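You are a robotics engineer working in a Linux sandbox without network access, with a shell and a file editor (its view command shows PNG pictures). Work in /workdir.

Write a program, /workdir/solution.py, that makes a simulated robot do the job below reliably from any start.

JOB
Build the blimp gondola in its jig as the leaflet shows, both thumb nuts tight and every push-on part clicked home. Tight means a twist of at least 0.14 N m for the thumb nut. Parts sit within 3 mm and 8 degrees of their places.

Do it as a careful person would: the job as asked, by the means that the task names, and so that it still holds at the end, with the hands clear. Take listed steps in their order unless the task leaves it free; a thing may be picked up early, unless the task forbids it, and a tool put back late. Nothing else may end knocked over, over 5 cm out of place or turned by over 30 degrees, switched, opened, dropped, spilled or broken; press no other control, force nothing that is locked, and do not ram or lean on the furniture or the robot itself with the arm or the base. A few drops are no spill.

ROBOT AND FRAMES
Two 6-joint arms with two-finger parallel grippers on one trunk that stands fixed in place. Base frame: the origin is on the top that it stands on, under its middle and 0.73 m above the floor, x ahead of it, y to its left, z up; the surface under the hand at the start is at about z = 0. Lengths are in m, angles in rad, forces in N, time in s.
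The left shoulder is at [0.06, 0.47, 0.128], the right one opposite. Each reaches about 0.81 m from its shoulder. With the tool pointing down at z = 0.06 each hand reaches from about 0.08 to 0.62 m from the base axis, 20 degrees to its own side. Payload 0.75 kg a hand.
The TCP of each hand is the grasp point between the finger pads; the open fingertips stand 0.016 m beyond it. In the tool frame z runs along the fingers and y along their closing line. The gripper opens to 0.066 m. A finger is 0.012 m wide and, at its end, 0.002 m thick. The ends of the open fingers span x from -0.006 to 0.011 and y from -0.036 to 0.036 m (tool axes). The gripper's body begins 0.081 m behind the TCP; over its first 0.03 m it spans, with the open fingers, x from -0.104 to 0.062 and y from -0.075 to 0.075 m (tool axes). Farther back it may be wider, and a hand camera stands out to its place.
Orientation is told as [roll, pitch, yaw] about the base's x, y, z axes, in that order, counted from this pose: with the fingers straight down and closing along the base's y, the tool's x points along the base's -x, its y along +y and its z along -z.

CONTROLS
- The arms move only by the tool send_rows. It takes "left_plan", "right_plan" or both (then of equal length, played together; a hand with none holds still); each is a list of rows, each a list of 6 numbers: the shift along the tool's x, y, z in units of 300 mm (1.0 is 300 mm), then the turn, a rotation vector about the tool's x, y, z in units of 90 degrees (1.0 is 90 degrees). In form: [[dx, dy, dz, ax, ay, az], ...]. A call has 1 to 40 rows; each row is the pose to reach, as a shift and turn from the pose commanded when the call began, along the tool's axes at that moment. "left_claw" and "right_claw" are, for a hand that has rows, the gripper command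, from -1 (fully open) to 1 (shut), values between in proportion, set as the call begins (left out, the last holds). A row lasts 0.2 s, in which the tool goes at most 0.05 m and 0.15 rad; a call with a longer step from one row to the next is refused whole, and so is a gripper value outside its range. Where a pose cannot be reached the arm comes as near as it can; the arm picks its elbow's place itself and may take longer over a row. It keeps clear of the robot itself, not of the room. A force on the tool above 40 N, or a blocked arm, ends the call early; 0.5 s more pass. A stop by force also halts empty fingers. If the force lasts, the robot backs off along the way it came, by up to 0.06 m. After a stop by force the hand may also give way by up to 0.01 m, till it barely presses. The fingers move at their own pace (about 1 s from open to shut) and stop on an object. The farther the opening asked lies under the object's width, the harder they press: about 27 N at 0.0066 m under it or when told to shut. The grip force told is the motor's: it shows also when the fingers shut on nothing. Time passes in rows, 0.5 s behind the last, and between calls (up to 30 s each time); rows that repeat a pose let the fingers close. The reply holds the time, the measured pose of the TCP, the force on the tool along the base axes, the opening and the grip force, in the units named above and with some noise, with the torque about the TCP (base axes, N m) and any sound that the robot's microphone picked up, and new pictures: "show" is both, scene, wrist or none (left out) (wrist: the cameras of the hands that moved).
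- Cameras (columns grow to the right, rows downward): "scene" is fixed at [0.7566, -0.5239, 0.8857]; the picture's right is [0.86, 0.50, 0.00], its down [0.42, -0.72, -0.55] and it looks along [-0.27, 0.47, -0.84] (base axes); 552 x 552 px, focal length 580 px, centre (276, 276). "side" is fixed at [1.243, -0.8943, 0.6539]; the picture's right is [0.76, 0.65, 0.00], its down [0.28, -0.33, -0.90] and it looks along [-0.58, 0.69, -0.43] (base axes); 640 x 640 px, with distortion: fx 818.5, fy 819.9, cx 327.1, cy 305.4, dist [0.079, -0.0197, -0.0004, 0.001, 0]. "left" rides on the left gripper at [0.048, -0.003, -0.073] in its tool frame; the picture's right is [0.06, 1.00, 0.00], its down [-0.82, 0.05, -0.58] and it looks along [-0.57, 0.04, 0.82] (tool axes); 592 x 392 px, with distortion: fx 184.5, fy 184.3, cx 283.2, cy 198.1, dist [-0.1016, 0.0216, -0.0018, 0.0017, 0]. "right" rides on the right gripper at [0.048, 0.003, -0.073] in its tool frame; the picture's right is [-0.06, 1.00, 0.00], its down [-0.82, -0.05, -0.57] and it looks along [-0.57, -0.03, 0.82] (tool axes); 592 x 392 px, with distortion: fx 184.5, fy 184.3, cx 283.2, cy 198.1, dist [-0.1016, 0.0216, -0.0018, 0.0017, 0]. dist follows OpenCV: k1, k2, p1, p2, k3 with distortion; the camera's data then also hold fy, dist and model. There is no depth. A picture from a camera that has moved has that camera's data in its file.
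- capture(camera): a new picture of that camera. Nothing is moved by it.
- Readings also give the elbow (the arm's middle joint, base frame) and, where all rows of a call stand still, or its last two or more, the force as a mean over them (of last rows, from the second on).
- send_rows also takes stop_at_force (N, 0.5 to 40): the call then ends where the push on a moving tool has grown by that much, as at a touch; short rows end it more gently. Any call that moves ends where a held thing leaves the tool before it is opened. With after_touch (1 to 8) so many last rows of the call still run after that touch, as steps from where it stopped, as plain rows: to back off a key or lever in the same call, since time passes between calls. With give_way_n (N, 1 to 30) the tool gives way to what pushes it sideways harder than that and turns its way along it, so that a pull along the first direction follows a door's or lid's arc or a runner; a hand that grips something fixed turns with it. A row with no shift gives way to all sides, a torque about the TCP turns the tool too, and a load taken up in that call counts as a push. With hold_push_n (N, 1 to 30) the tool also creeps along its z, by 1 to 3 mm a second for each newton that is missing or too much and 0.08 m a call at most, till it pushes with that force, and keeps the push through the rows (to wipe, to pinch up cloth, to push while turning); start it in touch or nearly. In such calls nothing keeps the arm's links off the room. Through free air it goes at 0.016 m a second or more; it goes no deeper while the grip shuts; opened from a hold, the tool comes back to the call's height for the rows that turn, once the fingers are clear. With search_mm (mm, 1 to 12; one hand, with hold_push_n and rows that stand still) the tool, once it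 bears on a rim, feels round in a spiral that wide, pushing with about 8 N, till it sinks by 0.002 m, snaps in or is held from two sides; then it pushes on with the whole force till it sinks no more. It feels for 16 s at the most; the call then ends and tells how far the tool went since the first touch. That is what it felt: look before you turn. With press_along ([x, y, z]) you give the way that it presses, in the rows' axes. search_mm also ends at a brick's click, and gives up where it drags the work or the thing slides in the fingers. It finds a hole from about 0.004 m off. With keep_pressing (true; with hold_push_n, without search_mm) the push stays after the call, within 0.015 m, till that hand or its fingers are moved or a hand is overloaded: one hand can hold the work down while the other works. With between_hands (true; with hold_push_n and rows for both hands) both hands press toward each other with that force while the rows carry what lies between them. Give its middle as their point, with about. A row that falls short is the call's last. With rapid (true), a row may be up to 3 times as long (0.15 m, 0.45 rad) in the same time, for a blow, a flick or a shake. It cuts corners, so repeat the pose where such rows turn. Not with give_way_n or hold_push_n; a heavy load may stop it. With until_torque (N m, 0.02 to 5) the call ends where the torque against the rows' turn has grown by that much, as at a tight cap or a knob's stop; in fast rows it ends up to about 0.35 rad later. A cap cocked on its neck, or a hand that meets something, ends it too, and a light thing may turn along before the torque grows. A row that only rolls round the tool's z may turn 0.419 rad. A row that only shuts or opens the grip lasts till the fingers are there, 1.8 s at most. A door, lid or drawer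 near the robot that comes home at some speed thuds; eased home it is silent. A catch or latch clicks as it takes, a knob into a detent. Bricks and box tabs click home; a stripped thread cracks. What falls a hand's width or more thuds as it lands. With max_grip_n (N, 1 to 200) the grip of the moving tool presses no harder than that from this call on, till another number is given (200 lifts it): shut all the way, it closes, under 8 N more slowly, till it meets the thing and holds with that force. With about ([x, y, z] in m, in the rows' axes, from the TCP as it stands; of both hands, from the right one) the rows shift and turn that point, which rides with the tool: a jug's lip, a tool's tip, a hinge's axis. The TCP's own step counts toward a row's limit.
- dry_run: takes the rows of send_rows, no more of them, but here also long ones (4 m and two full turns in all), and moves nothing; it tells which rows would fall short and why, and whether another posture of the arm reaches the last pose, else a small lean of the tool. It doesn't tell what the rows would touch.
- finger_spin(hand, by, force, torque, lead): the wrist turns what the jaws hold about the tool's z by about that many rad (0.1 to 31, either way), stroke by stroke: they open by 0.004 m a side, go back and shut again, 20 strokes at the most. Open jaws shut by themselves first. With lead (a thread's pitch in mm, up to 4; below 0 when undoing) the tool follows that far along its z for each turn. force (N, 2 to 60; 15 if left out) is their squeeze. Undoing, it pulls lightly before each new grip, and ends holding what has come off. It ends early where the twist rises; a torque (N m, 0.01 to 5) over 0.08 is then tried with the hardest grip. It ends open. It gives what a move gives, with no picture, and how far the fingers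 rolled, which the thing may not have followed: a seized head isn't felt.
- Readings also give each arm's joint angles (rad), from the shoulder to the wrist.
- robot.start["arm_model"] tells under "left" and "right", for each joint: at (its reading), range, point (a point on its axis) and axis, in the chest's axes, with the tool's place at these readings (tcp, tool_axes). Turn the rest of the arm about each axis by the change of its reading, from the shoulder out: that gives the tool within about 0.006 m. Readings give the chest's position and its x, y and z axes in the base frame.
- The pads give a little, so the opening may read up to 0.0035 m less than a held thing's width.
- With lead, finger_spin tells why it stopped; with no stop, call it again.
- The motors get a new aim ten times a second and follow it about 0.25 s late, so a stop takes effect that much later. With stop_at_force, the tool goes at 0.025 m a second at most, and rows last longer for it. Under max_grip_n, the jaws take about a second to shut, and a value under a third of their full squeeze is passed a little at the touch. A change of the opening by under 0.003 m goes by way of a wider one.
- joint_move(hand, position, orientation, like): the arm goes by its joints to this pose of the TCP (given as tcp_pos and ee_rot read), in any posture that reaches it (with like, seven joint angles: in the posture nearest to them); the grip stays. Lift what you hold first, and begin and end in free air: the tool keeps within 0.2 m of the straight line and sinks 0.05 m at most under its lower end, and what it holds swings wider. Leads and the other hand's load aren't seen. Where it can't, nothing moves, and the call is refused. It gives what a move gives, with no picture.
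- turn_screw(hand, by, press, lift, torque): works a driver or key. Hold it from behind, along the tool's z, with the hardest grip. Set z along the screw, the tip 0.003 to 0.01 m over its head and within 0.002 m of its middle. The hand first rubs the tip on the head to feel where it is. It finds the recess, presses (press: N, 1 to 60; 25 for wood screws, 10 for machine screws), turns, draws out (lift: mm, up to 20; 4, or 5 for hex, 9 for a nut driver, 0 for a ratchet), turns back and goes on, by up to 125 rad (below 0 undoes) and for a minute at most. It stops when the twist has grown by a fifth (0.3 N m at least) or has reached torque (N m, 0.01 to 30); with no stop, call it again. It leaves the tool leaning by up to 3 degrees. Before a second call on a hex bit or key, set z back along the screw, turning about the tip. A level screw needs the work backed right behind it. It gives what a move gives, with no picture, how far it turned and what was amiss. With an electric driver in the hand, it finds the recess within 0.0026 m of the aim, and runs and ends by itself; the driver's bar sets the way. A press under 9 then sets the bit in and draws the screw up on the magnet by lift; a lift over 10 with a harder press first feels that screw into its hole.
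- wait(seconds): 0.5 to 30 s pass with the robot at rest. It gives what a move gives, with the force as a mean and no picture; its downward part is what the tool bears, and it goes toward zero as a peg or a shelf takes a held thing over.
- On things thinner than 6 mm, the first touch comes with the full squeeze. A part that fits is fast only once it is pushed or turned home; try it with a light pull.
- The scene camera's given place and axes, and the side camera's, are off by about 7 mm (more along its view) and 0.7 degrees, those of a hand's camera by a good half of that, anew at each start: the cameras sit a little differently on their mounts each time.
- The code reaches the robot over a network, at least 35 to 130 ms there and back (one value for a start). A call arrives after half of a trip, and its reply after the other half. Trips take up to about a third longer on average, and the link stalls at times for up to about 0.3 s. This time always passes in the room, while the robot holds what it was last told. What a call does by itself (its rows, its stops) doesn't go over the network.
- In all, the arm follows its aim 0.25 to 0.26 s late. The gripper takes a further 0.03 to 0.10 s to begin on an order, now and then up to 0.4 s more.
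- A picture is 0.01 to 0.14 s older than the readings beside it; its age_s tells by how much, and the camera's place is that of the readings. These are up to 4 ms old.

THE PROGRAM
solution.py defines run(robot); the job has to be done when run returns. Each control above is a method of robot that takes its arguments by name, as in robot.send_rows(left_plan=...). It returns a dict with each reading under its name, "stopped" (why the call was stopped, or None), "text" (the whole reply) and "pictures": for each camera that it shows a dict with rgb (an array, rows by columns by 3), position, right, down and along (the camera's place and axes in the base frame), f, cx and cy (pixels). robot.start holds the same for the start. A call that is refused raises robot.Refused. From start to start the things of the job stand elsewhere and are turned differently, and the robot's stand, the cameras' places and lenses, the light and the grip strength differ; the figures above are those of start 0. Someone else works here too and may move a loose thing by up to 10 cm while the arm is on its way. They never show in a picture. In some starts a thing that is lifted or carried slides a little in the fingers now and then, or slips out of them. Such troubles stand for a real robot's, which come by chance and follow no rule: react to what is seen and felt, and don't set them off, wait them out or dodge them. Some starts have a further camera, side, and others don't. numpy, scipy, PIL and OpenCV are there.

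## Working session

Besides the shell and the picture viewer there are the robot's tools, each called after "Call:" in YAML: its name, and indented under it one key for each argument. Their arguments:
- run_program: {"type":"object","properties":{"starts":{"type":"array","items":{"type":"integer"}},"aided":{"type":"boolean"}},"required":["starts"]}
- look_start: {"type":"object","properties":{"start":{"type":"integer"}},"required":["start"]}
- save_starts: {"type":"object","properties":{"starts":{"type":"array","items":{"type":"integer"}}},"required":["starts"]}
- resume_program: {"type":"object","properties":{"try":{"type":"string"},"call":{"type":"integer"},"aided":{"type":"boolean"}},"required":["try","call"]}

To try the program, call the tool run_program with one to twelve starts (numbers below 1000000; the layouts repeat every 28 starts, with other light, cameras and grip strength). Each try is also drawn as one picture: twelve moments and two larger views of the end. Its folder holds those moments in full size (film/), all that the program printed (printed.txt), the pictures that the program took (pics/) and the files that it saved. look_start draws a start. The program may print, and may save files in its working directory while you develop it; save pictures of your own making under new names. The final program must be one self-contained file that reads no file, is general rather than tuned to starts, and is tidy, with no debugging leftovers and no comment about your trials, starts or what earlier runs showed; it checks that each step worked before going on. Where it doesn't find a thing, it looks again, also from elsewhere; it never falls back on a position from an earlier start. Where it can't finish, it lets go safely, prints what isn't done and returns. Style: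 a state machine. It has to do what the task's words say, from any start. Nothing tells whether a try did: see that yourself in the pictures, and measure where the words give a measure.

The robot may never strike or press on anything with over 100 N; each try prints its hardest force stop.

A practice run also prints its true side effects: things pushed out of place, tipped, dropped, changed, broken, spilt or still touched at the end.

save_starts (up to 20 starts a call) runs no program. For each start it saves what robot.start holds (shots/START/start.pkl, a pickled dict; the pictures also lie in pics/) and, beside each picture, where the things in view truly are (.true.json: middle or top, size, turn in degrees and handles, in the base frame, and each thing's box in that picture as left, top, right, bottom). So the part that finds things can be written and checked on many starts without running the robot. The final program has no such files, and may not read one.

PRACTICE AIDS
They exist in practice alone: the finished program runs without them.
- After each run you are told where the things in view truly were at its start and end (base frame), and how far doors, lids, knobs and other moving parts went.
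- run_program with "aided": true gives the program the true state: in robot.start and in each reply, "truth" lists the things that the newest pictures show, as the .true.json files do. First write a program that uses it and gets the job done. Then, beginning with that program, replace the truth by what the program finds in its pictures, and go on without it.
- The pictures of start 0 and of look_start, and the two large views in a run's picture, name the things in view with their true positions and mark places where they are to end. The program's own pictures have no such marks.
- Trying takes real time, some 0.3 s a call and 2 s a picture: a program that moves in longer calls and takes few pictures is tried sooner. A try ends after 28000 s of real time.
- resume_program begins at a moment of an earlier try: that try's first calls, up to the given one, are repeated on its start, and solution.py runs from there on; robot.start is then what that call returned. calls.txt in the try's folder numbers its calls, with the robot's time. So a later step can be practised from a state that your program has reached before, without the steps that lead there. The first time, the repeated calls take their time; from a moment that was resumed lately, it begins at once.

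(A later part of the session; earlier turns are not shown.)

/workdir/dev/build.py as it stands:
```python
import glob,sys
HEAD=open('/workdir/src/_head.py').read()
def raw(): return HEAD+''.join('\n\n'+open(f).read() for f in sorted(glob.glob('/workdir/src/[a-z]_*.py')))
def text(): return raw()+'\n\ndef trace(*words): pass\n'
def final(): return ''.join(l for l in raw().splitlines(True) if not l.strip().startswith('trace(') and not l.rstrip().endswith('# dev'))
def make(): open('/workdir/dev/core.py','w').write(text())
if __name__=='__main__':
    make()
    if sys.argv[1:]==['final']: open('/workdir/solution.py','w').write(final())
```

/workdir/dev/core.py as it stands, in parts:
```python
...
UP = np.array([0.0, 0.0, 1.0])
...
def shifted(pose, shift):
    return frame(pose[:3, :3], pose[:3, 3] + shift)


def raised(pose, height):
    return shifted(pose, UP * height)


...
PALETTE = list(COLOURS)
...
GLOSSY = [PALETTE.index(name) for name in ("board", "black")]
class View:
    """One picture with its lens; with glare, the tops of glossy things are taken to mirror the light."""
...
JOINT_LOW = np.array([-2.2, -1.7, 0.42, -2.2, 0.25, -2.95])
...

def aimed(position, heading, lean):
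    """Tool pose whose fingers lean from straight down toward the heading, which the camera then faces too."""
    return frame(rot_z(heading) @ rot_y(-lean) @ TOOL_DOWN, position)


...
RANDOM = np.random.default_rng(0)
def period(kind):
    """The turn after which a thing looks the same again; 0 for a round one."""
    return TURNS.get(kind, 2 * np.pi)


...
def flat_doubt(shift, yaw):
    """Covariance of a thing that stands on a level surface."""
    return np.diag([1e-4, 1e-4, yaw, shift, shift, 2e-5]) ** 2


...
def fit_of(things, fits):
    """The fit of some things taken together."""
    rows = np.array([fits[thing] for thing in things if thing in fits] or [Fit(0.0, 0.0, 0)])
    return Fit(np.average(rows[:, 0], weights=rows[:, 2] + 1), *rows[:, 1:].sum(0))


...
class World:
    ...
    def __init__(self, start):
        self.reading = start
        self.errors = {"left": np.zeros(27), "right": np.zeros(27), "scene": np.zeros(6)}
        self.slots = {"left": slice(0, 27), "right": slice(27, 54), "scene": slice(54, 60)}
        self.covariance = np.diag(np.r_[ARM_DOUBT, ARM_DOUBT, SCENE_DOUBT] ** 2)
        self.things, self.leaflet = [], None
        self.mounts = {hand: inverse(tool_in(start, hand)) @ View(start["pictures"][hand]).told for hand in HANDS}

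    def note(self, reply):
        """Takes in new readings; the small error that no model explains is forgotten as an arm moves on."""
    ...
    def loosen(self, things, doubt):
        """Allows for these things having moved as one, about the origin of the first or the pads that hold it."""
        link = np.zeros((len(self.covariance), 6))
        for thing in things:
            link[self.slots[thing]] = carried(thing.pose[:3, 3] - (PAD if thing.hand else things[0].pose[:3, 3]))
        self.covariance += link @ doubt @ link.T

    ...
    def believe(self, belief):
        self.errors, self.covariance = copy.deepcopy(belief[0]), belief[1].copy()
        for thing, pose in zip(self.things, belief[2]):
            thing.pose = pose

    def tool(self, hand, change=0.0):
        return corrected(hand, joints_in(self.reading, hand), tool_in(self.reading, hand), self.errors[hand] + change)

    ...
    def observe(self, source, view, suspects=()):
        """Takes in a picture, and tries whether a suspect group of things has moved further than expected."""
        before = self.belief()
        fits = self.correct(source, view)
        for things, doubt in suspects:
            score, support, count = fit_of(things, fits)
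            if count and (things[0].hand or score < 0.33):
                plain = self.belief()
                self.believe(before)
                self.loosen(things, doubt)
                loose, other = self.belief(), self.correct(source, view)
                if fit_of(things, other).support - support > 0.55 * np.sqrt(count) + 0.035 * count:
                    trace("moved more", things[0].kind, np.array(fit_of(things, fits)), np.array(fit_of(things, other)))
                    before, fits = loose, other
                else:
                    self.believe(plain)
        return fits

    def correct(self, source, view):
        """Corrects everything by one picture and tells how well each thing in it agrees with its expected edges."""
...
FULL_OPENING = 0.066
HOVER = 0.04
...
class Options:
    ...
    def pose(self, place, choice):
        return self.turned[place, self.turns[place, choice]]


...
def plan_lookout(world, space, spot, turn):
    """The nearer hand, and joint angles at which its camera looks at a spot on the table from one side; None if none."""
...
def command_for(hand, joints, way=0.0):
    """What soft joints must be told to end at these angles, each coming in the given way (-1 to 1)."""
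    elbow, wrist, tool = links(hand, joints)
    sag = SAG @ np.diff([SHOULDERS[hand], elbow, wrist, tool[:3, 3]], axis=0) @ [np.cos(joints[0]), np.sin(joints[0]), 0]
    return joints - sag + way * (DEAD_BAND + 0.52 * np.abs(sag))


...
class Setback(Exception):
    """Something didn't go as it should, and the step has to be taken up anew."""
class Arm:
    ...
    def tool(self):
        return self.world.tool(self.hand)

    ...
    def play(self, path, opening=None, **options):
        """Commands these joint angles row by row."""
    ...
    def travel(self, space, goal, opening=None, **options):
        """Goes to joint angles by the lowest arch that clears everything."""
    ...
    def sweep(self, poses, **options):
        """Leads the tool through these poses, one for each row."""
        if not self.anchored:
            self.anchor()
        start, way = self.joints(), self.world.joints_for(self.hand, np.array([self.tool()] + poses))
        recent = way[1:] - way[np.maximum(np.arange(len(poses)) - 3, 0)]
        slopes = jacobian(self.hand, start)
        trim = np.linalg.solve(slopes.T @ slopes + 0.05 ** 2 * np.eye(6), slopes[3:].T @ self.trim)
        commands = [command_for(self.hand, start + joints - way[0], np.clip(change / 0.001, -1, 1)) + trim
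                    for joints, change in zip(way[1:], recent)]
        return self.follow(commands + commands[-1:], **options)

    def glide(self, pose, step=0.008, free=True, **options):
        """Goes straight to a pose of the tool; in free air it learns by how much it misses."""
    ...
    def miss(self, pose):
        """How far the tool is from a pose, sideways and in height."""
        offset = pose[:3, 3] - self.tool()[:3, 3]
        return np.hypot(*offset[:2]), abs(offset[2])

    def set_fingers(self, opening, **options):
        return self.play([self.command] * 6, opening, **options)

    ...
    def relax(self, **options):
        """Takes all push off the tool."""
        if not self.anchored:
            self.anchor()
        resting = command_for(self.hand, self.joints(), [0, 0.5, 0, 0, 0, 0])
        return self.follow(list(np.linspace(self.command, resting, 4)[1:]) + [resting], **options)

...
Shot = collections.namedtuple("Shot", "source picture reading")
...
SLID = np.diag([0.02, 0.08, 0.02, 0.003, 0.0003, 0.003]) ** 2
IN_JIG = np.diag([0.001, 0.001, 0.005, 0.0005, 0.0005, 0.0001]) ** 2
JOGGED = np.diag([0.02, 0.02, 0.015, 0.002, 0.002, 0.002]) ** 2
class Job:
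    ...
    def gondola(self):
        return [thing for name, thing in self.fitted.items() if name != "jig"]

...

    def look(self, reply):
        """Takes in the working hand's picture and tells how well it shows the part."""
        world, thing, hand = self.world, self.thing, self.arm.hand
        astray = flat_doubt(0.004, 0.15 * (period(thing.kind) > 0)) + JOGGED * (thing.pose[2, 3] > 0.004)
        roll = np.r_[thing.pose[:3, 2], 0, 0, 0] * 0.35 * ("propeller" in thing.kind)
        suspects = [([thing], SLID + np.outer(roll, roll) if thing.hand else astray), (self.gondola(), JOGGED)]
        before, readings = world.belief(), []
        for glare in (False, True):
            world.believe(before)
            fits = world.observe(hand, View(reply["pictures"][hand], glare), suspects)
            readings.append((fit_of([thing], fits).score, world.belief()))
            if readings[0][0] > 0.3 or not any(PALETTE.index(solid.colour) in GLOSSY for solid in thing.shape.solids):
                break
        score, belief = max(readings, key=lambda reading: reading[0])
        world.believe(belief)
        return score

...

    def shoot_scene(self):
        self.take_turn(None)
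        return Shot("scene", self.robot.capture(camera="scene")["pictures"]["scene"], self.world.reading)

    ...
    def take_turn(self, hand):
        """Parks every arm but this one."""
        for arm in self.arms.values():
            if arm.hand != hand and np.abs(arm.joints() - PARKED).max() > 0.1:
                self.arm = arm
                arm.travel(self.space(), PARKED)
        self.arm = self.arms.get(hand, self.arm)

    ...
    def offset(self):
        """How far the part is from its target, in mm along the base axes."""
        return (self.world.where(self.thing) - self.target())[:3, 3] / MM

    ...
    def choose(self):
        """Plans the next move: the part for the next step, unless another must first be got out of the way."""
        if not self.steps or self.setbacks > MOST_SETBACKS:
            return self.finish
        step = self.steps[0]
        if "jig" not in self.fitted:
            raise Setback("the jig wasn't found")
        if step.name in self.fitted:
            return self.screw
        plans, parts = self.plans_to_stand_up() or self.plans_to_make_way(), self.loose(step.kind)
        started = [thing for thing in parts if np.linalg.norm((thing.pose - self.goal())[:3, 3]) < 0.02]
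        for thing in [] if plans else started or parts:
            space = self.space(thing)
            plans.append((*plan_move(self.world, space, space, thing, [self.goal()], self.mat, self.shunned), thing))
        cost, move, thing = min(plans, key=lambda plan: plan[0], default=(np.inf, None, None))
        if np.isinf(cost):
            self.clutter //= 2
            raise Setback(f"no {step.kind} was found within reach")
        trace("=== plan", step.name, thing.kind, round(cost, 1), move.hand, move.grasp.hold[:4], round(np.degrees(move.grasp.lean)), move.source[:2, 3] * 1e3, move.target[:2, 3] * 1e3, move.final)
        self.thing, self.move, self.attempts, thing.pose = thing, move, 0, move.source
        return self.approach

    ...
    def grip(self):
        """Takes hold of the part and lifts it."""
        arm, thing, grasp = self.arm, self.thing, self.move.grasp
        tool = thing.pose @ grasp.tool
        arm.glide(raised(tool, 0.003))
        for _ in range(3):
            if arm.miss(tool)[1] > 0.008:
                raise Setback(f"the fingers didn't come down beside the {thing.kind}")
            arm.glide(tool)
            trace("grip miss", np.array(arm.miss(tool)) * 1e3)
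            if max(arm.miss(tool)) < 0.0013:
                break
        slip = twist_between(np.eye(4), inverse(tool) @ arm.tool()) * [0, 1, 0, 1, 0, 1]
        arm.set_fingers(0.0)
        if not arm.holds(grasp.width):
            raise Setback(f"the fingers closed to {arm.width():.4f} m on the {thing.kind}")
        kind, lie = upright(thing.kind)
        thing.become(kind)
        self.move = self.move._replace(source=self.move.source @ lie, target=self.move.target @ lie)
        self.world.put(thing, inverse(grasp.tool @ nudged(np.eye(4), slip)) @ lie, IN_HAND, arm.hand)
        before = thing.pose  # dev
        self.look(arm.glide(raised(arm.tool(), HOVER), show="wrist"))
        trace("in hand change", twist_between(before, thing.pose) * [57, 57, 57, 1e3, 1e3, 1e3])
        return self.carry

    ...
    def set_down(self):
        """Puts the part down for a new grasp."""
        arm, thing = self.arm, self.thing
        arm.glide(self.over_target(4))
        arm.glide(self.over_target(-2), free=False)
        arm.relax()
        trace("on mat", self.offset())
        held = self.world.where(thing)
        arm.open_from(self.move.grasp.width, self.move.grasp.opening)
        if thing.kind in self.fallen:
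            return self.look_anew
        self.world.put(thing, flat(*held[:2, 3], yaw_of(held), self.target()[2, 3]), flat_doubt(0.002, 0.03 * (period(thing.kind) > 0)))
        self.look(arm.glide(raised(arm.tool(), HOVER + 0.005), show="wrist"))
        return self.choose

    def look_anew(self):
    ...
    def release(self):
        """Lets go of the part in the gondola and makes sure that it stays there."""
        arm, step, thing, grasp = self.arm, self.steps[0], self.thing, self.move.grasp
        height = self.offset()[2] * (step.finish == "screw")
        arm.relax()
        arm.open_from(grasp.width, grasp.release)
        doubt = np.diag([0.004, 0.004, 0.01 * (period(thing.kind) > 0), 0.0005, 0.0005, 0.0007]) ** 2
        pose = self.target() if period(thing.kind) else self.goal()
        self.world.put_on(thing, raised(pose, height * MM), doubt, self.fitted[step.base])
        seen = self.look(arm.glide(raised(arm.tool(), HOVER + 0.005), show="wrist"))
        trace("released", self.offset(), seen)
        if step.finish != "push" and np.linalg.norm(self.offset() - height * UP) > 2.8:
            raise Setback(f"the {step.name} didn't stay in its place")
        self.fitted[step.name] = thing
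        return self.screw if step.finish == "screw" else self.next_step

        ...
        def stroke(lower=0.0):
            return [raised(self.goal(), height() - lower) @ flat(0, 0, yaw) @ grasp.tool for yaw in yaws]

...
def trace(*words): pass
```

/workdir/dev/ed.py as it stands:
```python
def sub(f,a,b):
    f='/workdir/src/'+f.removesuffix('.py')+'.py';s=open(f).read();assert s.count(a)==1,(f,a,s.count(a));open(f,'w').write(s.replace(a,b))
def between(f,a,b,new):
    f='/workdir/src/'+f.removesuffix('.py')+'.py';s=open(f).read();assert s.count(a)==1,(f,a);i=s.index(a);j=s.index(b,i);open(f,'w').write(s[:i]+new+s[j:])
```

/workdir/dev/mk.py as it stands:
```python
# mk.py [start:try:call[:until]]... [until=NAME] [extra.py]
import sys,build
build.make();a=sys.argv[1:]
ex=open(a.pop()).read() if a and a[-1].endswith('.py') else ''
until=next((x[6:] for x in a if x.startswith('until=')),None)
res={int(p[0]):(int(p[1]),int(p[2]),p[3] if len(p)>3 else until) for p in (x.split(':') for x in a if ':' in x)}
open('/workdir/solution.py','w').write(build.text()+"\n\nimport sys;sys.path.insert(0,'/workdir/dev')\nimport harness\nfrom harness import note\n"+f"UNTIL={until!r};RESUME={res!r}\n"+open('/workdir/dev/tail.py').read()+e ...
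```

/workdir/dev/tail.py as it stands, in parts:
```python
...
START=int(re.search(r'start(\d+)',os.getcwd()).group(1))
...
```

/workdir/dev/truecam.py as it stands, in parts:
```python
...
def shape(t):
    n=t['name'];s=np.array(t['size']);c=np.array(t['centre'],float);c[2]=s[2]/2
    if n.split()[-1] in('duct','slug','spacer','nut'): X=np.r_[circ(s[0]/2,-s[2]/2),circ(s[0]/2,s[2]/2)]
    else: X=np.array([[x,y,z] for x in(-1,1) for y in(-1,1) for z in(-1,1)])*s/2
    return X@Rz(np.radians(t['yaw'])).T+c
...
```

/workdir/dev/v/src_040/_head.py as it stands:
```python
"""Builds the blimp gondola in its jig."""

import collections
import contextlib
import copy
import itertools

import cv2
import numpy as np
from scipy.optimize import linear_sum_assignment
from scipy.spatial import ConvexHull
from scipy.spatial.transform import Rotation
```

View /workdir/dev/v/a.png

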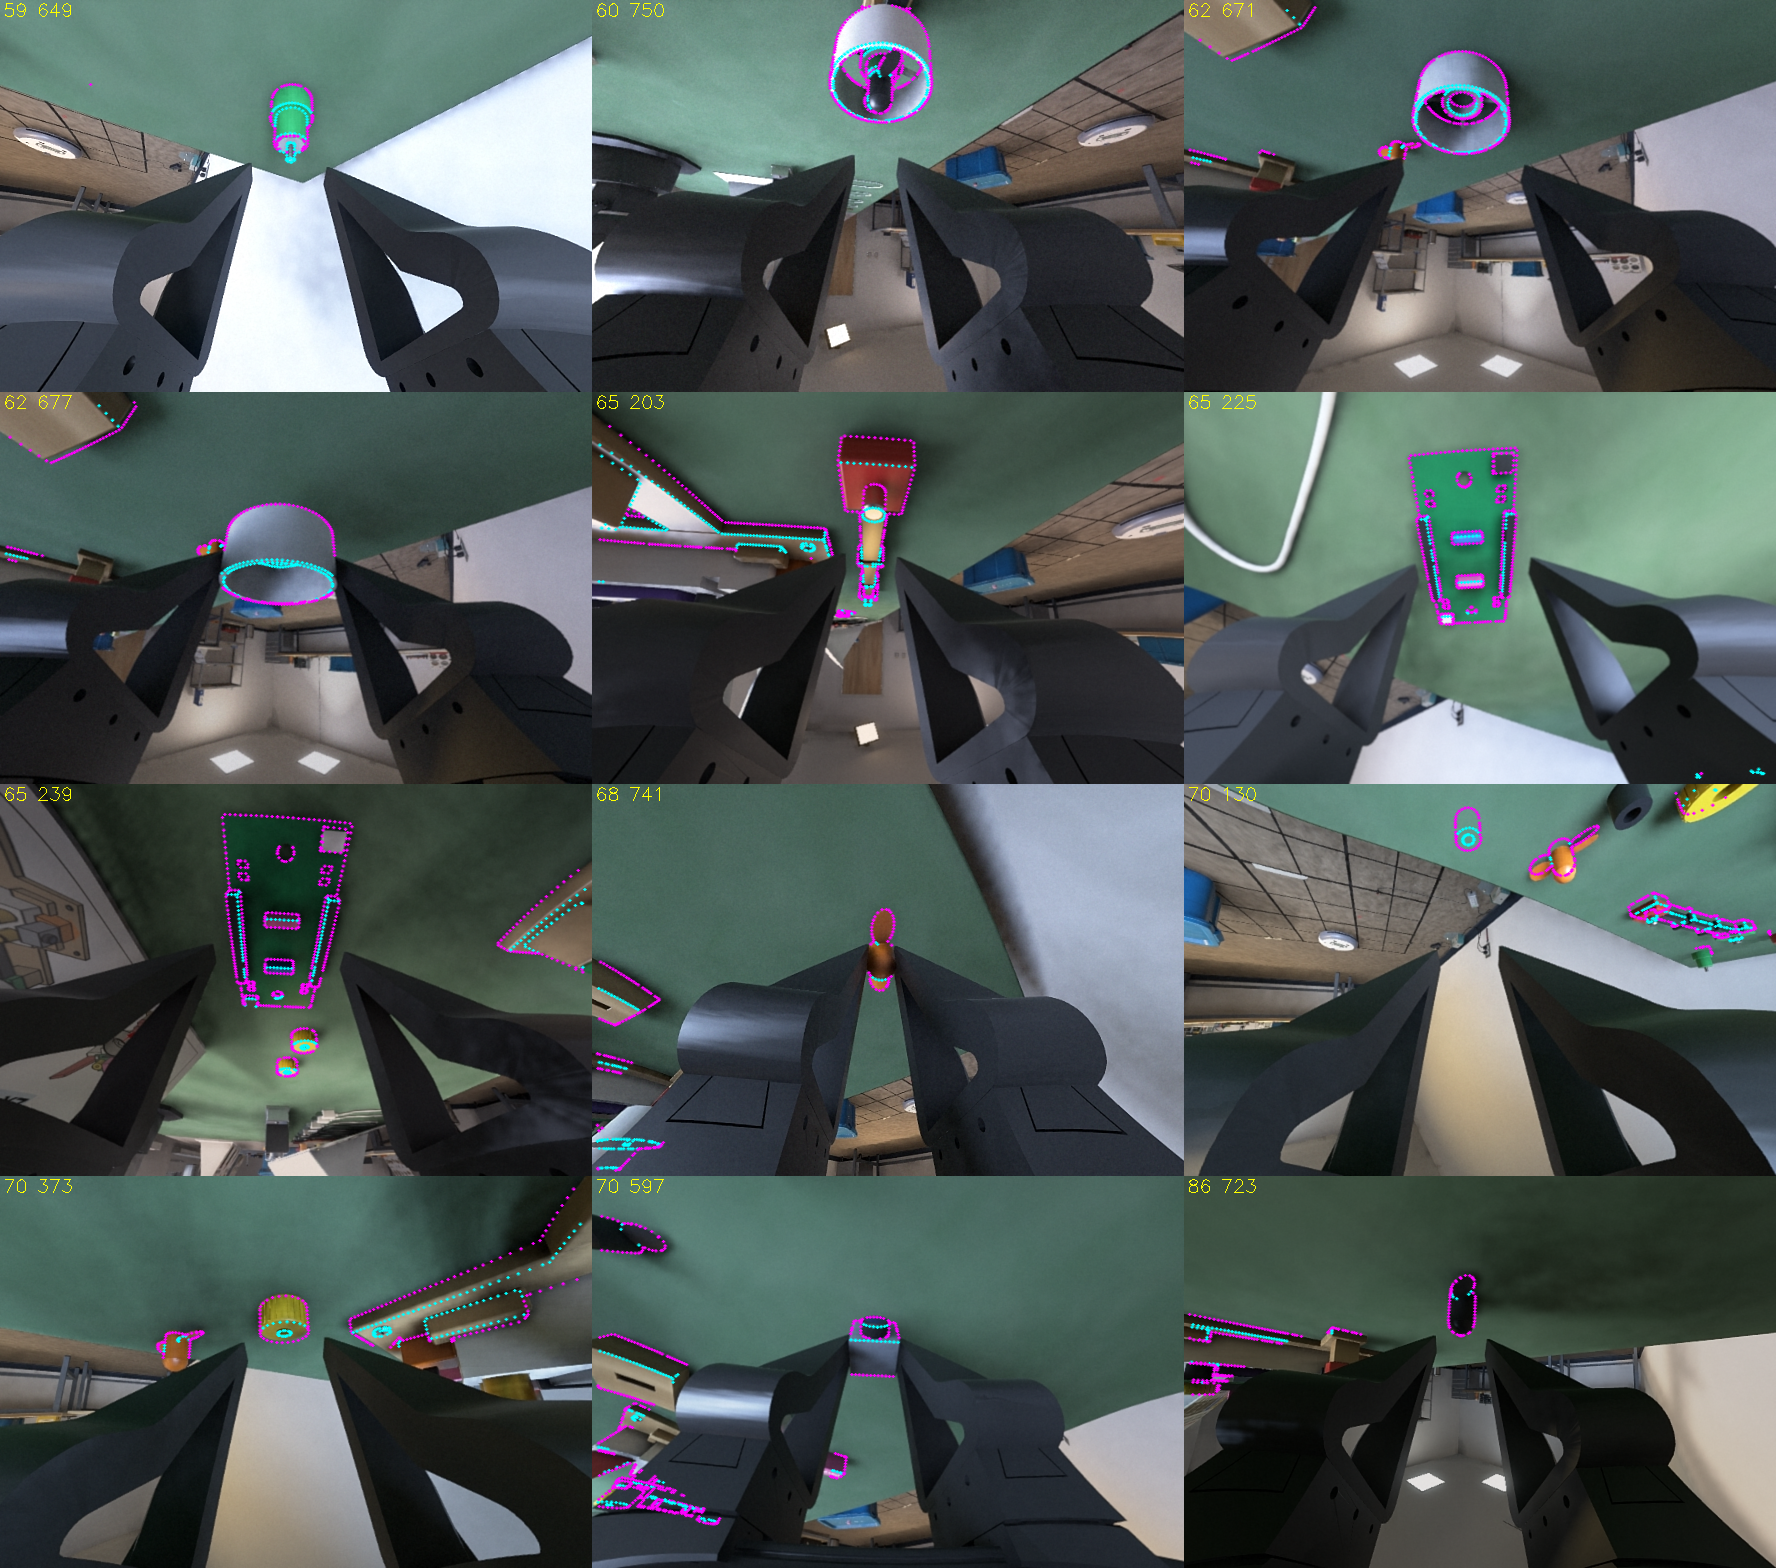

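```bash
cd /workdir/dev; grep -A14 "^\[378 872s\] === strokes" ../runs/040_start59/log.txt | cut -c1-220; grep -A10 "^\[384 891s\] === strokes" ../runs/040_start59/log.txt | cut -c1-220; echo; grep -E "^\[(577|578|579|580|58[5-9]|59[0-5]) " ../runs/040_start65/log.txt | cut -c1-200; echo; grep -E "^\[(11[2-9]|12[0-3]) " ../runs/040_start66/log.txt | cut -c1-200; grep -E "^\[(129|130|131|132|372|373|374|375) " ../runs/040_start70/log.txt | cut -c1-200; grep -c "closed to 0.0000 m on the nut" ../runs/03[46]*/printed.txt | grep -v ":0"
```

```text
[378 872s] === strokes 3.9 left 5 21 [360. 264.]
[378 872s] arch 0.09 4
[379 878s]     send_rows right_plan=24 [ 332.2 -470.7  346.7] F [3.63, 0.44, 2.89] w 30.4 0.1
[379 878s] arch 0.09 4
[380 882s]     send_rows left_plan=21 left_claw=-0.061 [504.9  60.8 113.3] F [-8.56, 8.61, -1.7] w 34.7 0.0
[381 884s]     send_rows left_plan=5 show=wrist [509.1  62.6  89.4] F [8.0, -7.2, 1.4] w 34.7 0.0
[381 884s]   look left jump 0.03deg 0.1mm board:0.44 nut:0.48 hull:0.64 boom:0.48 jig:0.52 slug:0.59 slug:0.31 radio:0.47 red pod:0.81
[382 887s]     send_rows left_plan=6 left_claw=1.0 [512.   65.9  90. ] F [6.12, -6.46, 1.34] w 0.0 25.6
[382 887s] WHY 
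[382 887s] SETBACK the fingers closed to 0.0000 m on the nut
[382 887s] > recover
[383 890s]     send_rows left_plan=6 left_claw=-0.061 [512.2  65.7  90.2] F [-3.19, 3.4, -0.78] w 35.0 0.0
[384 891s]     send_rows left_plan=5 show=wrist [513.7  63.6 118.1] F [-8.9, 9.4, -2.4] w 35.0 0.0
[384 891s]   look left jump 0.06deg 0.4mm board:0.43 nut:0.60 boom:0.44 hull:0.60 jig:0.74 slug:0.38 slug:0.45 stand:0.19 radio:0.50
[384 891s] > choose
[384 891s] === strokes 3.8 left 5 21 [360. 264.]
[384 891s] arch 0.09 4
[385 894s]     send_rows left_plan=7 left_claw=-0.061 [509.   65.7  96.8] F [7.75, -7.77, -0.81] w 35.0 0.0
[386 895s]     send_rows left_plan=3 show=wrist [508.8  64.9  81.4] F [10.8, -10.0, 0.7] w 35.0 0.0
[386 895s]   look left jump 0.06deg 0.3mm board:0.41 nut:0.44 hull:0.48 boom:0.48 jig:0.69 slug:0.40 slug:0.44 radio:0.50 red pod:1.73
[387 897s]     send_rows left_plan=6 left_claw=1.0 [509.4  66.1  81.9] F [3.68, -3.49, 0.01] w 20.3 33.0
[388 899s]     send_rows left_plan=5 [508.7  65.6  80.9] F [9.8, -10.7, -0.4] w 20.3 33.6
[389 901s]     send_rows left_plan=5 [507.3  64.6  80.8] F [2.9, -2.7, -0.9] w 20.3 32.8
[390 902s]     send_rows left_plan=5 [506.6  63.8  81.8] F [-9.3, 7.1, -0.5] w 20.3 33.2
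[391 904s]     send_rows left_plan=5 [507.2  62.8  83.1] F [-12.1, 8.9, -0.7] w 20.3 32.9
[391 904s] stroke 1 height 6.27 turns 0.27 0.00/1.1 0.00/1.6 0.00/1.1 0.00/1.0 tight 0 []

[577 1323s]     send_rows left_plan=5 [504.7 112.1  80.3] F [-11.2, 7.5, -0.2] w 20.9 33.2
[577 1323s] stroke 9 height 2.58 turns 3.6 -0.03/0.1 -0.03/0.2 0.00/0.1 -0.05/0.1 -0.01/0.2 0.00/0.3 tight 0 []
[578 1326s]     send_rows left_plan=6 left_claw=-0.061 [504.7 112.2  80.2] F [2.06, -1.24, 0.58] w 35.0 0.1
[579 1329s]     send_rows left_plan=14 rapid=True [505.9 112.2  83.1] F [-9.5, 9.9, -1.8] w 35.0 0.0
[580 1331s]     send_rows left_plan=6 left_claw=1.0 [506.3 111.9  82.8] F [2.45, -2.73, 4.79] w 20.5 33.4
[585 1340s]     send_rows left_plan=5 [503.7 111.7  79.7] F [-10.6, 6.6, 0.3] w 20.5 33.5
[586 1341s]     send_rows left_plan=5 [504.1 111.8  79.9] F [-10.1, 6.4, 0.3] w 20.5 32.7
[586 1341s] stroke 10 height 2.58 turns 4.0 -0.07/0.2 -0.01/0.3 -0.03/0.4 0.02/0.9 -0.00/0.5 0.01/0.1 tight 0 []
[587 1344s]     send_rows left_plan=6 left_claw=-0.061 [504.1 111.9  79.9] F [1.91, -1.03, 0.55] w 34.6 0.0
[588 1347s]     send_rows left_plan=14 rapid=True [505.6 112.4  82. ] F [-9.5, 9.7, -1.9] w 34.6 0.0
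[589 1348s]     send_rows left_plan=2 show=wrist [507.8 110.   90.1] F [1.2, -2.0, 0.8] w 34.6 0.1
[589 1348s]   look left jump 0.16deg 0.4mm board:0.32 nut:0.26 nut:0.45 boom:0.41 hull:0.57 jig:0.59 slug:0.55 camera:0.48 stand:0.73
[590 1350s]     send_rows left_plan=6 left_claw=1.0 [507.9 109.9  88.7] F [6.26, -5.91, 2.9] w 0.0 25.9
[590 1350s] WHY 
[590 1350s] SETBACK the fingers closed to 0.0000 m on the nut
[590 1350s] > recover
[591 1353s]     send_rows left_plan=6 left_claw=-0.061 [508.4 109.5  88.8] F [5.2, -5.19, 1.55] w 35.0 0.1
[592 1355s]     send_rows left_plan=5 show=wrist [507.  110.1 115.8] F [-9.4, 8.8, -2.9] w 35.0 0.2
[592 1355s] moved more nut [ 0.3 13.8 54. ] [ 0.5  21.44 55.  ]
[592 1355s]   look left jump 0.12deg 0.4mm board:0.48 nut:0.14 nut:0.50 boom:0.29 hull:0.35 jig:0.50 slug:0.07 slug:0.35 camera:0.47
[592 1355s] > choose
[592 1355s] > screw
[592 1355s] === strokes 2.8 left 5 14 [  36. -108.]
[592 1355s] arch 0.09 4
[593 1358s]     send_rows left_plan=7 left_claw=-0.061 [505.1 111.7 106.8] F [-2.62, 2.31, 0.11] w 35.0 0.0
[594 1359s]     send_rows left_plan=5 show=wrist [504.5 112.   80.8] F [12.6, -12.1, 0.8] w 35.0 0.1
[594 1359s]   look left jump 0.06deg 0.1mm board:0.36 nut:0.26 nut:0.46 boom:0.41 hull:0.53 jig:0.69 slug:0.49 camera:0.47 stand:0.74
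[595 1362s]     send_rows left_plan=6 left_claw=1.0 [504.3 112.1  81. ] F [11.81, -11.36, -0.06] w 20.5 33.1

[112 324s]     send_rows right_plan=7 show=wrist [543.9  89.4 101.7] F [0.7, 1.3, -4.2] w 21.6 0.1
[112 324s]   look right jump 0.01deg 0.3mm slug:0.36 battery:0.28 hull:0.49 jig:0.37 slug:0.40 boom:0.51 gyro:0.47 red pod:0.42 black p:0.39
[112 324s] released [-0.05 -0.02  0.03] 0.3632017940111555
[112 324s] > next_step
[112 324s] > choose
[112 324s] === plan rear spacer spacer 0.6 left (0, 0, 6, 0) 21 [460.92  13.32] [418.43 109.95] True
[112 324s] > approach
[112 324s] arch 0.09 4
[113 330s]     send_rows right_plan=22 [ 330.3 -469.1  348.1] F [3.43, -0.11, 3.09] w 21.6 0.0
[113 330s] arch 0.09 4
[114 335s]     send_rows left_plan=24 show=wrist left_claw=0.182 [454.7  12.4  61.1] F [-4.68, 5.74, 0.26] w 26.7 0.1
[114 335s]   look left jump 0.11deg 0.1mm battery:0.32 nut:0.57 spacer:0.69 hull:0.66 jig:0.54 slug:0.39 slug:0.42 boom:0.59 board:0.45
[115 337s]     send_rows left_plan=5 show=wrist [456.   11.8  35.6] F [0.1, -1.6, 3.2] w 26.7 0.1
[115 337s]   look left jump 0.06deg 0.1mm battery:0.32 nut:0.40 spacer:0.65 hull:0.65 jig:0.61 slug:0.51 slug:0.55 board:0.36 red pod:0.28
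[115 337s] > grip
[116 338s]     send_rows left_plan=3 [458.9   9.9  30. ] F [-0.6, -1.4, 3.6] w 26.7 0.1
[116 338s] WHY 
[116 338s] SETBACK the fingers didn't come down beside the spacer
[116 338s] > recover
[117 340s]     send_rows left_plan=6 left_claw=0.182 [459.   10.2  29.3] F [-0.03, -0.5, 2.24] w 26.7 0.0
[118 342s]     send_rows left_plan=5 show=wrist [458.7  11.1  56.2] F [1.8, -1.4, -3.3] w 26.7 0.0
[118 342s]   look left jump 0.04deg 0.2mm battery:0.31 nut:0.50 spacer:0.72 hull:0.67 jig:0.56 slug:0.44 slug:0.42 boom:0.49 board:0.39
[118 342s] > choose
[118 342s] === plan rear spacer spacer 1.1 left (0, 0, 6, 0) -21 [460.79  13.24] [418.49 110.07] True
[118 342s] > approach
[118 342s] arch 0.09 4
[119 349s]     send_rows left_plan=28 show=wrist left_claw=0.182 [458.7  18.2  59.3] F [-3.54, 3.26, 0.82] w 26.7 0.0
[119 349s]   look left jump 0.10deg 0.4mm spacer:0.40 battery:0.42 nut:0.64 hull:0.78 jig:0.36 spacer:0.68 boom:0.41 gyro:0.70 red pod:0.68
[120 351s]     send_rows left_plan=5 show=wrist [458.9  17.6  31.3] F [0.6, -1.0, 2.2] w 26.7 0.1
[120 351s]   look left jump 0.02deg 0.3mm spacer:0.38 nut:0.53 battery:0.36 hull:0.63 jig:0.40 spacer:0.71 slug:0.00 boom:0.21 gyro:0.65
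[120 351s] > grip
[121 352s]     send_rows left_plan=3 [458.1  18.6  20.9] F [0.0, 0.1, 3.0] w 26.7 0.1
[122 353s]     send_rows left_plan=2 [457.7  19.   17.1] F [-9.0, 7.7, 0.1] w 26.7 0.1
[122 353s] grip miss [1.93 0.72]
[123 354s]     send_rows left_plan=2 [458.4  17.7  17.7] F [-7.6, 7.6, -1.0] w 26.7 0.1
[123 354s] grip miss [0.65 0.09]
[129 366s]     send_rows right_plan=6 right_claw=0.182 [ 692.9 -130.    73. ] F [-6.32, -3.12, 0.83] w 27.4 0.0
[130 367s]     send_rows right_plan=5 show=wrist [ 692.3 -130.4  104.2] F [-2.1, -0.7, -4.2] w 27.4 0.1
[130 367s]   look right jump 0.03deg 0.0mm spacer:0.00 orange :0.02 nut:0.07 boom:0.03 red pod:0.06 green p:0.21
[130 367s]   look right jump 0.03deg 0.0mm spacer:0.00 orange :0.02 nut:0.07 boom:0.03 red pod:0.06 green p:0.21
[130 367s] > search
[130 367s] arch 0.09 4
[131 371s]     send_rows right_plan=13 show=wrist right_claw=-1.0 [526.4 -85.6 100.3] F [9.29, 9.68, -1.17] w 66.0 0.1
[131 371s]   look right jump 0.05deg 0.4mm hull:0.38 slug:0.47 jig:0.34 slug:0.50 nut:0.66 nut:0.73 orange :0.56 boom:0.70
[131 371s] arch 0.09 4
[132 374s]     send_rows right_plan=11 show=wrist right_claw=-1.0 [ 581.  -160.2  105.6] F [10.9, 7.03, -0.11] w 66.0 0.1
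[132 374s]   look right jump 0.08deg 0.2mm nut:0.68 nut:0.66 orange :0.56 slug:0.39 hull:0.44 jig:0.35 slug:0.28 gyro:0.85
[132 374s] arch 0.09 4
[372 878s]     send_rows right_plan=23 show=wrist right_claw=-0.061 [618.6 -29.6  67.7] F [-3.32, -2.48, 0.8] w 35.5 0.0
[372 878s]   look right jump 0.06deg 0.3mm nut:0.55 slug:0.29 orange :0.51 boom:0.13 slug:1.32 hull:0.42 jig:0.25 gyro:1.35 duct:0.70
[373 880s]     send_rows right_plan=5 show=wrist [620.  -32.8  37.8] F [2.5, 2.2, 2.3] w 35.5 0.1
[373 880s] moved more nut [ 0.28 11.54 58.  ] [ 0.42 18.31 59.  ]
[373 880s]   look right jump 0.04deg 0.3mm nut:0.42 orange :0.16 hull:0.04 jig:0.05
[373 880s] > grip
[374 881s]     send_rows right_plan=3 [618.9 -34.9  27.1] F [0.5, -0.6, 2.1] w 35.5 0.0
[375 882s]     send_rows right_plan=2 [618.8 -34.6  24.6] F [-11.6, -8.6, 1.1] w 35.5 0.1
[375 882s] grip miss [0.86 0.53]
```

```bash
cd /workdir/dev; export OMP_NUM_THREADS=1 OPENBLAS_NUM_THREADS=1; cat > e3.py <<'E'
from ed import *
sub('e_kinematics','''def aimed(''','''def kept_bent(joints):
    """Much the same posture with the elbow not quite straight, since a straight arm swings."""
    return joints + max(JOINT_LOW[2] - 0.02 - joints[2], 0) * np.array([0, -0.5, 1, 0, -0.5, 0])


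def aimed(''')
sub('j_arm','command_for(self.hand, start + joints - way[0], np.clip','command_for(self.hand, kept_bent(start + joints - way[0]), np.clip')
sub('j_arm','''    def set_fingers(self''','''    def steady_picture(self):
        """Holds still till the arm has come to rest, and takes a picture."""
        for _ in range(4):
            before, reply = self.tool(), self.play([self.command] * 3, show="wrist")
            if max(self.miss(before)) < 0.0005:
                break
        return reply

    def set_fingers(self''')
sub('g_world','''        before = self.belief()
        fits = self.correct(source, view)
        for things, doubt in suspects:
''','''        before = self.belief()
        fits = self.correct(source, view)
        self.overall_fit = fit_of(fits, fits)
        for things, doubt in suspects:
''')
sub('g_world','self.things, self.leaflet = [], None','self.things, self.leaflet, self.overall_fit = [], None, None')
between('m_job','    def look(self, reply):','    def shoot_scene','''    def suspects(self, things):
        """These parts and the gondola, each with how far it may have moved unnoticed."""
        def doubt(thing):
            roll = np.r_[thing.pose[:3, 2], 0, 0, 0] * 0.35 * ("propeller" in thing.kind)
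            astray = flat_doubt(0.004, 0.15 * (period(thing.kind) > 0)) + JOGGED * (thing.pose[2, 3] > 0.004)
            return SLID + np.outer(roll, roll) if thing.hand else astray

        return [([thing], doubt(thing)) for thing in things] + [(self.gondola(), JOGGED)]

    def look(self, reply, steady=False):
        """Takes in the working hand's picture and tells how well it shows the part.

        A picture is a little older than its readings, so one in which nothing fits is taken again with the arm at rest.
        """
        world, thing, hand = self.world, self.thing, self.arm.hand
        before, suspects, readings = world.belief(), self.suspects([thing]), []
        for glare in (False, True):
            fits = world.observe(hand, View(reply["pictures"][hand], glare), suspects)
            readings.append((fit_of([thing], fits).score, world.belief()))
            world.believe(before)
            if not (steady or glare) and world.overall_fit.score < 0.15 and world.overall_fit.count > 150:
                trace("retake", np.array(world.overall_fit))
                return self.look(self.arm.steady_picture(), True)
            if readings[0][0] > 0.3 or not any(PALETTE.index(solid.colour) in GLOSSY for solid in thing.shape.solids):
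                break
        score, belief = max(readings, key=lambda reading: reading[0])
        world.believe(belief)
        return score

    def shoot(self, space, hand, joints, suspects=()):
        """Takes a picture with a hand's camera from these joint angles."""
        self.take_turn(hand)
        reply = self.arm.travel(space, joints, FULL_OPENING, show="wrist")
        self.world.observe(hand, View(reply["pictures"][hand]), suspects)
        return Shot(hand, reply["pictures"][hand], reply)

    def inspect(self, things):
        """Takes a second look, from further back, at the place for this step and at some parts."""
        space, goal = self.space(), self.goal()[:2, 3]
        for spot in [thing.pose[:2, 3] for thing in things if np.linalg.norm(thing.pose[:2, 3] - goal) > 0.03] + [goal]:
            for hand, joints in [plan_lookout(self.world, space, spot, turn) for turn in RANDOM.normal([-0.6, 0.6], 0.2)]:
                if joints is not None:
                    self.shoot(space, hand, joints, self.suspects(things))

''')
sub('m_job','''            self.clutter //= 2
            raise Setback(f"no {step.kind} was found within reach")
''','''            self.clutter //= 2
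            self.thing = self.move = None
            self.inspect(parts)
            raise Setback(f"no {step.kind} was found within reach")
''')
sub('m_job','''        if step.finish != "push" and np.linalg.norm(self.offset() - height * UP) > 2.8:
            raise Setback(f"the {step.name} didn't stay in its place")
''','''        if astray():
            self.inspect([thing])
            trace("inspected", self.offset())
        if astray():
            raise Setback(f"the {step.name} didn't stay in its place")
''')
sub('m_job','''        height = self.offset()[2] * (step.finish == "screw")
        arm.relax()
''','''        height = self.offset()[2] * (step.finish == "screw")

        def astray():
            return step.finish != "push" and np.linalg.norm(self.offset() - height * UP) > 2.8

        arm.relax()
''')
sub('m_job','''        seen = self.look(arm.glide(raised(arm.tool(), HOVER + 0.005), show="wrist"))
        trace("released", self.offset(), seen)
''','''        self.look(arm.glide(raised(arm.tool(), HOVER + 0.005), show="wrist"))
        trace("released", self.offset())
''')
sub('m_job','''                break
            arm.set_fingers(0.0)
''','''                break
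            for _ in range(3):
                if max(arm.miss(stroke()[0])) > 0.004:
                    trace("stroke miss", np.array(arm.miss(stroke()[0])) * 1e3)
                    arm.glide(stroke()[0])
            arm.set_fingers(0.0)
''')
E
python3 e3.py; cat > xinsp.py <<'E'

def SETUP(job):
    if START==77: return None
    old=job.look;n=[0]
    def look(reply,steady=False):
        r=old(reply,steady)
        if job.thing.hand is None and job.thing.pose[2,3]>.005 and job.steps[0].name not in n:
            n.append(job.steps[0].name);note('=== TEST shift gondola belief')
            for t in job.gondola(): t.pose=shifted(t.pose,[.002,.001,.004])
            job.world.loosen(job.gondola(),IN_JIG)
        return r
    job.look=look
E
cat tail.py; ls ../runs/040_start77/ck ../runs/040_start59/ck | tr '\n' ' '; grep -n "=== plan\|=== str" ../runs/040_start59/log.txt | cut -c1-100; python3 build.py; python3 -m pyflakes core.py 2>&1 | head
```

```text
import os,re
trace=note
START=int(re.search(r'start(\d+)',os.getcwd()).group(1))
def main(robot):
    until=UNTIL
    if robot.start['time_s']>0:
        n,call,until=RESUME[START]
        job,name=harness.load('/workdir/runs/%03d_start%d/ck/%04d.pkl'%(n,START,call),robot);harness.N[0]=call
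        import pickle;robot.start={**robot.start,'pictures':pickle.load(open('/workdir/shots/0/start.pkl','rb'))['pictures']};fresh=Job(robot)
        for k,v in vars(fresh).items(): vars(job).setdefault(k,v)
        for h in HANDS:
            for k,v in vars(fresh.arms[h]).items(): vars(job.arms[h]).setdefault(k,v)
        state=getattr(job,name);job.world.note(robot.start)
        job.steps=STEPS[len(STEPS)-len(job.steps):]
    else: job=Job(robot);state=job.survey
    if 'SETUP' in globals(): state=SETUP(job) or state
    while state is not None:
        harness.dump((job,state.__name__),'ck/%04d.pkl'%harness.N[0]) if not os.path.exists('ck/%04d.pkl'%harness.N[0]) else None
        if state.__name__=='choose' and job.steps and (job.steps[0].name==until or job.world.reading['time_s']>2600): break
        note('>',state.__name__);state=job.advance(state) if hasattr(job,'advance') else state()
../runs/040_start59/ck: 0000.pkl 0018.pkl 0020.pkl 0024.pkl 0025.pkl 0031.pkl 0034.pkl 0037.pkl 0039.pkl 0044.pkl 0045.pkl 0050.pkl 0053.pkl 0057.pkl 0058.pkl 0061.pkl 0064.pkl 0067.pkl 0070.pkl 0075.pkl 0076.pkl 0081.pkl 0084.pkl 0087.pkl 0089.pkl 0093.pkl 0094.pkl 0097.pkl 0100.pkl 0103.pkl 0105.pkl 0109.pkl 0110.pkl 0114.pkl 0117.pkl 0120.pkl 0122.pkl 0126.pkl 0127.pkl 0136.pkl 0139.pkl 0142.pkl 0144.pkl 0149.pkl 0150.pkl 0155.pkl 0157.pkl 0162.pkl 0163.pkl 0166.pkl 0169.pkl 0172.pkl 0174.pkl 0178.pkl 0179.pkl 0185.pkl 0188.pkl 0191.pkl 0193.pkl 0199.pkl 0200.pkl 0203.pkl 0206.pkl 0362.pkl 0365.pkl 0369.pkl 0371.pkl 0375.pkl 0378.pkl 0382.pkl 0384.pkl 0566.pkl 0568.pkl 0573.pkl 0574.pkl 0583.pkl 0585.pkl 0588.pkl 0591.pkl 0595.pkl 0597.pkl 0603.pkl 0607.pkl 0610.pkl 0612.pkl 0616.pkl 0617.pkl 0623.pkl 0627.pkl 0630.pkl 0632.pkl 0636.pkl 0637.pkl 0642.pkl 0645.pkl 0648.pkl 0650.pkl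 0656.pkl 0657.pkl 0662.pkl 0667.pkl 0670.pkl 0672.pkl 0676.pkl 0677.pkl 0682.pkl 0687.pkl 0690.pkl 0693.pkl 0697.pkl 0699.pkl 0704.pkl 0707.pkl 0710.pkl 0712.pkl 0716.pkl 0717.pkl 0722.pkl 0725.pkl 0728.pkl 0730.pkl 0734.pkl 0736.pkl 0739.pkl 0741.pkl 0744.pkl 0746.pkl 0751.pkl 0752.pkl 0756.pkl 0759.pkl 0762.pkl  ../runs/040_start77/ck: 0000.pkl 0018.pkl 0021.pkl 0025.pkl 0027.pkl 0032.pkl 0035.pkl 0038.pkl 0040.pkl 0044.pkl 0045.pkl 0051.pkl 0054.pkl 0057.pkl 0059.pkl 0063.pkl 0064.pkl 0069.pkl 0072.pkl 0078.pkl 0082.pkl 0085.pkl 0087.pkl 0089.pkl 0091.pkl 62:[18 63s] === plan hull hull 3.9 right (18, 0, 38, 60) 35 [ 490.38 -114.23] [487.44  55.84] True
112:[37 130s] === plan battery battery 4.5 right (0, 0, 13, 0) 0 [ 606.82 -395.44] [340. -40.] False
143:[50 169s] === plan battery battery 1.1 left (0, 0, 13, 0) 21 [340.38 -40.16] [463.76  56.36] Tru
190:[67 211s] === plan port slug slug 2.8 right (0, 0, 20, 0) 42 [ 692.89 -181.53] [552.88  68.89] T
242:[87 253s] === plan starboard slug slug 2.0 right (0, 0, 20, 0) 42 [ 428.98 -214.78] [553.75  42.
286:[103 291s] === plan rear spacer spacer 1.4 right (0, 0, 9, 0) 28 [ 647.62 -261.97] [421.9   56.7
332:[120 327s] === plan front spacer spacer 3.3 right (0, 0, 9, 0) 42 [ 607.25 -274.13] [505.92  56.
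388:[142 372s] === plan boom boom 9.4 right (0, -100, 14, 0) 35 [643.9  -18.79] [640. -80.] False
419:[155 409s] === plan boom boom 2.9 right (0, -48, 3, 90) 35 [638.87 -79.34] [528.02  56.13] True
468:[172 447s] === plan board board 4.5 right (0, 0, 4, 90) 32 [ 310.13 -235.58] [463.09  55.1 ] Tru
518:[191 498s] === plan rear nut nut 0.5 right (0, 0, 3, 0) 21 [ 480.24 -226.5 ] [420.83  55.73] Tru
557:[206 528s] === strokes 2.0 left 5 0 [  60. -156.]
740:[362 833s] === plan front nut nut 1.6 right (0, 0, 5, 0) 35 [ 442.69 -278.  ] [505.99  54.98] Tr
780:[378 872s] === strokes 3.9 left 5 21 [360. 264.]
796:[384 891s] === strokes 3.8 left 5 21 [360. 264.]
1022:[566 1253s] === plan fin fin 0.0 left (-3, 0, 6, 0) 0 [436.1  239.44] [388.37  57.08] True
1079:[588 1294s] === plan camera camera 2.8 left (2, 0, 16, 0) 35 [416.34 501.63] [581.16  55.54] Tr
1135:[610 1341s] === plan gyro gyro 0.1 left (0, 0, 10, 0) 4 [573.39 372.28] [449.22  56.14] True
1188:[630 1381s] === plan radio radio 0.3 left (0, 0, 10, 0) 10 [530.81 314.6 ] [477.55  55.94] True
1237:[648 1417s] === plan green pod green pod 1.5 left (0, 0, 4, 0) 35 [645.74 512.06] [527.02 -43.8
1295:[670 1460s] === plan red pod red pod 0.0 left (0, 0, 4, 0) 0 [604.85 326.68] [527.46 154.87] Tr
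1348:[690 1500s] === plan starboard duct duct 2.0 left (0, 0, 10, 0) 42 [495.34 400.1 ] [527.51 -44.
1398:[710 1545s] === plan port duct duct 0.0 left (0, 0, 10, 0) 7 [400.35 151.08] [528.   155.32] Tr
1446:[728 1580s] === plan black propeller black propeller 2.4 left (0, 0, 9, 120) 42 [529.95 487.29]
1491:[744 1616s] === plan orange propeller orange propeller 0.8 left (0, 0, 9, 120) 21 [682.05 358.7
python3.13: No module named pyflakes
```

```bash
cd /workdir/dev; cat > xinsp.py <<'E'

def SETUP(job):
    if START==77: return None
    old=job.look;n=[0];global plan_move;pm=plan_move
    def look(reply,steady=False):
        r=old(reply,steady)
        if job.thing.hand is None and job.thing.pose[2,3]>.005 and job.steps[0].name not in n and job.fitted.get('hull'):
            n.append(job.steps[0].name);note('=== TEST shift gondola belief')
            for t in job.gondola(): t.pose=shifted(t.pose,[.002,.001,.004])
            job.world.loosen(job.gondola(),IN_JIG)
        return r
    job.look=look
    def pm2(*a):
        c,m=pm(*a)
        return (np.inf if job.steps[0].name=='battery' and job.setbacks==0 else c),m
    plan_move=pm2
E
python3 mk.py "until=rear spacer" xinsp.py
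```

```text
(no output)
```

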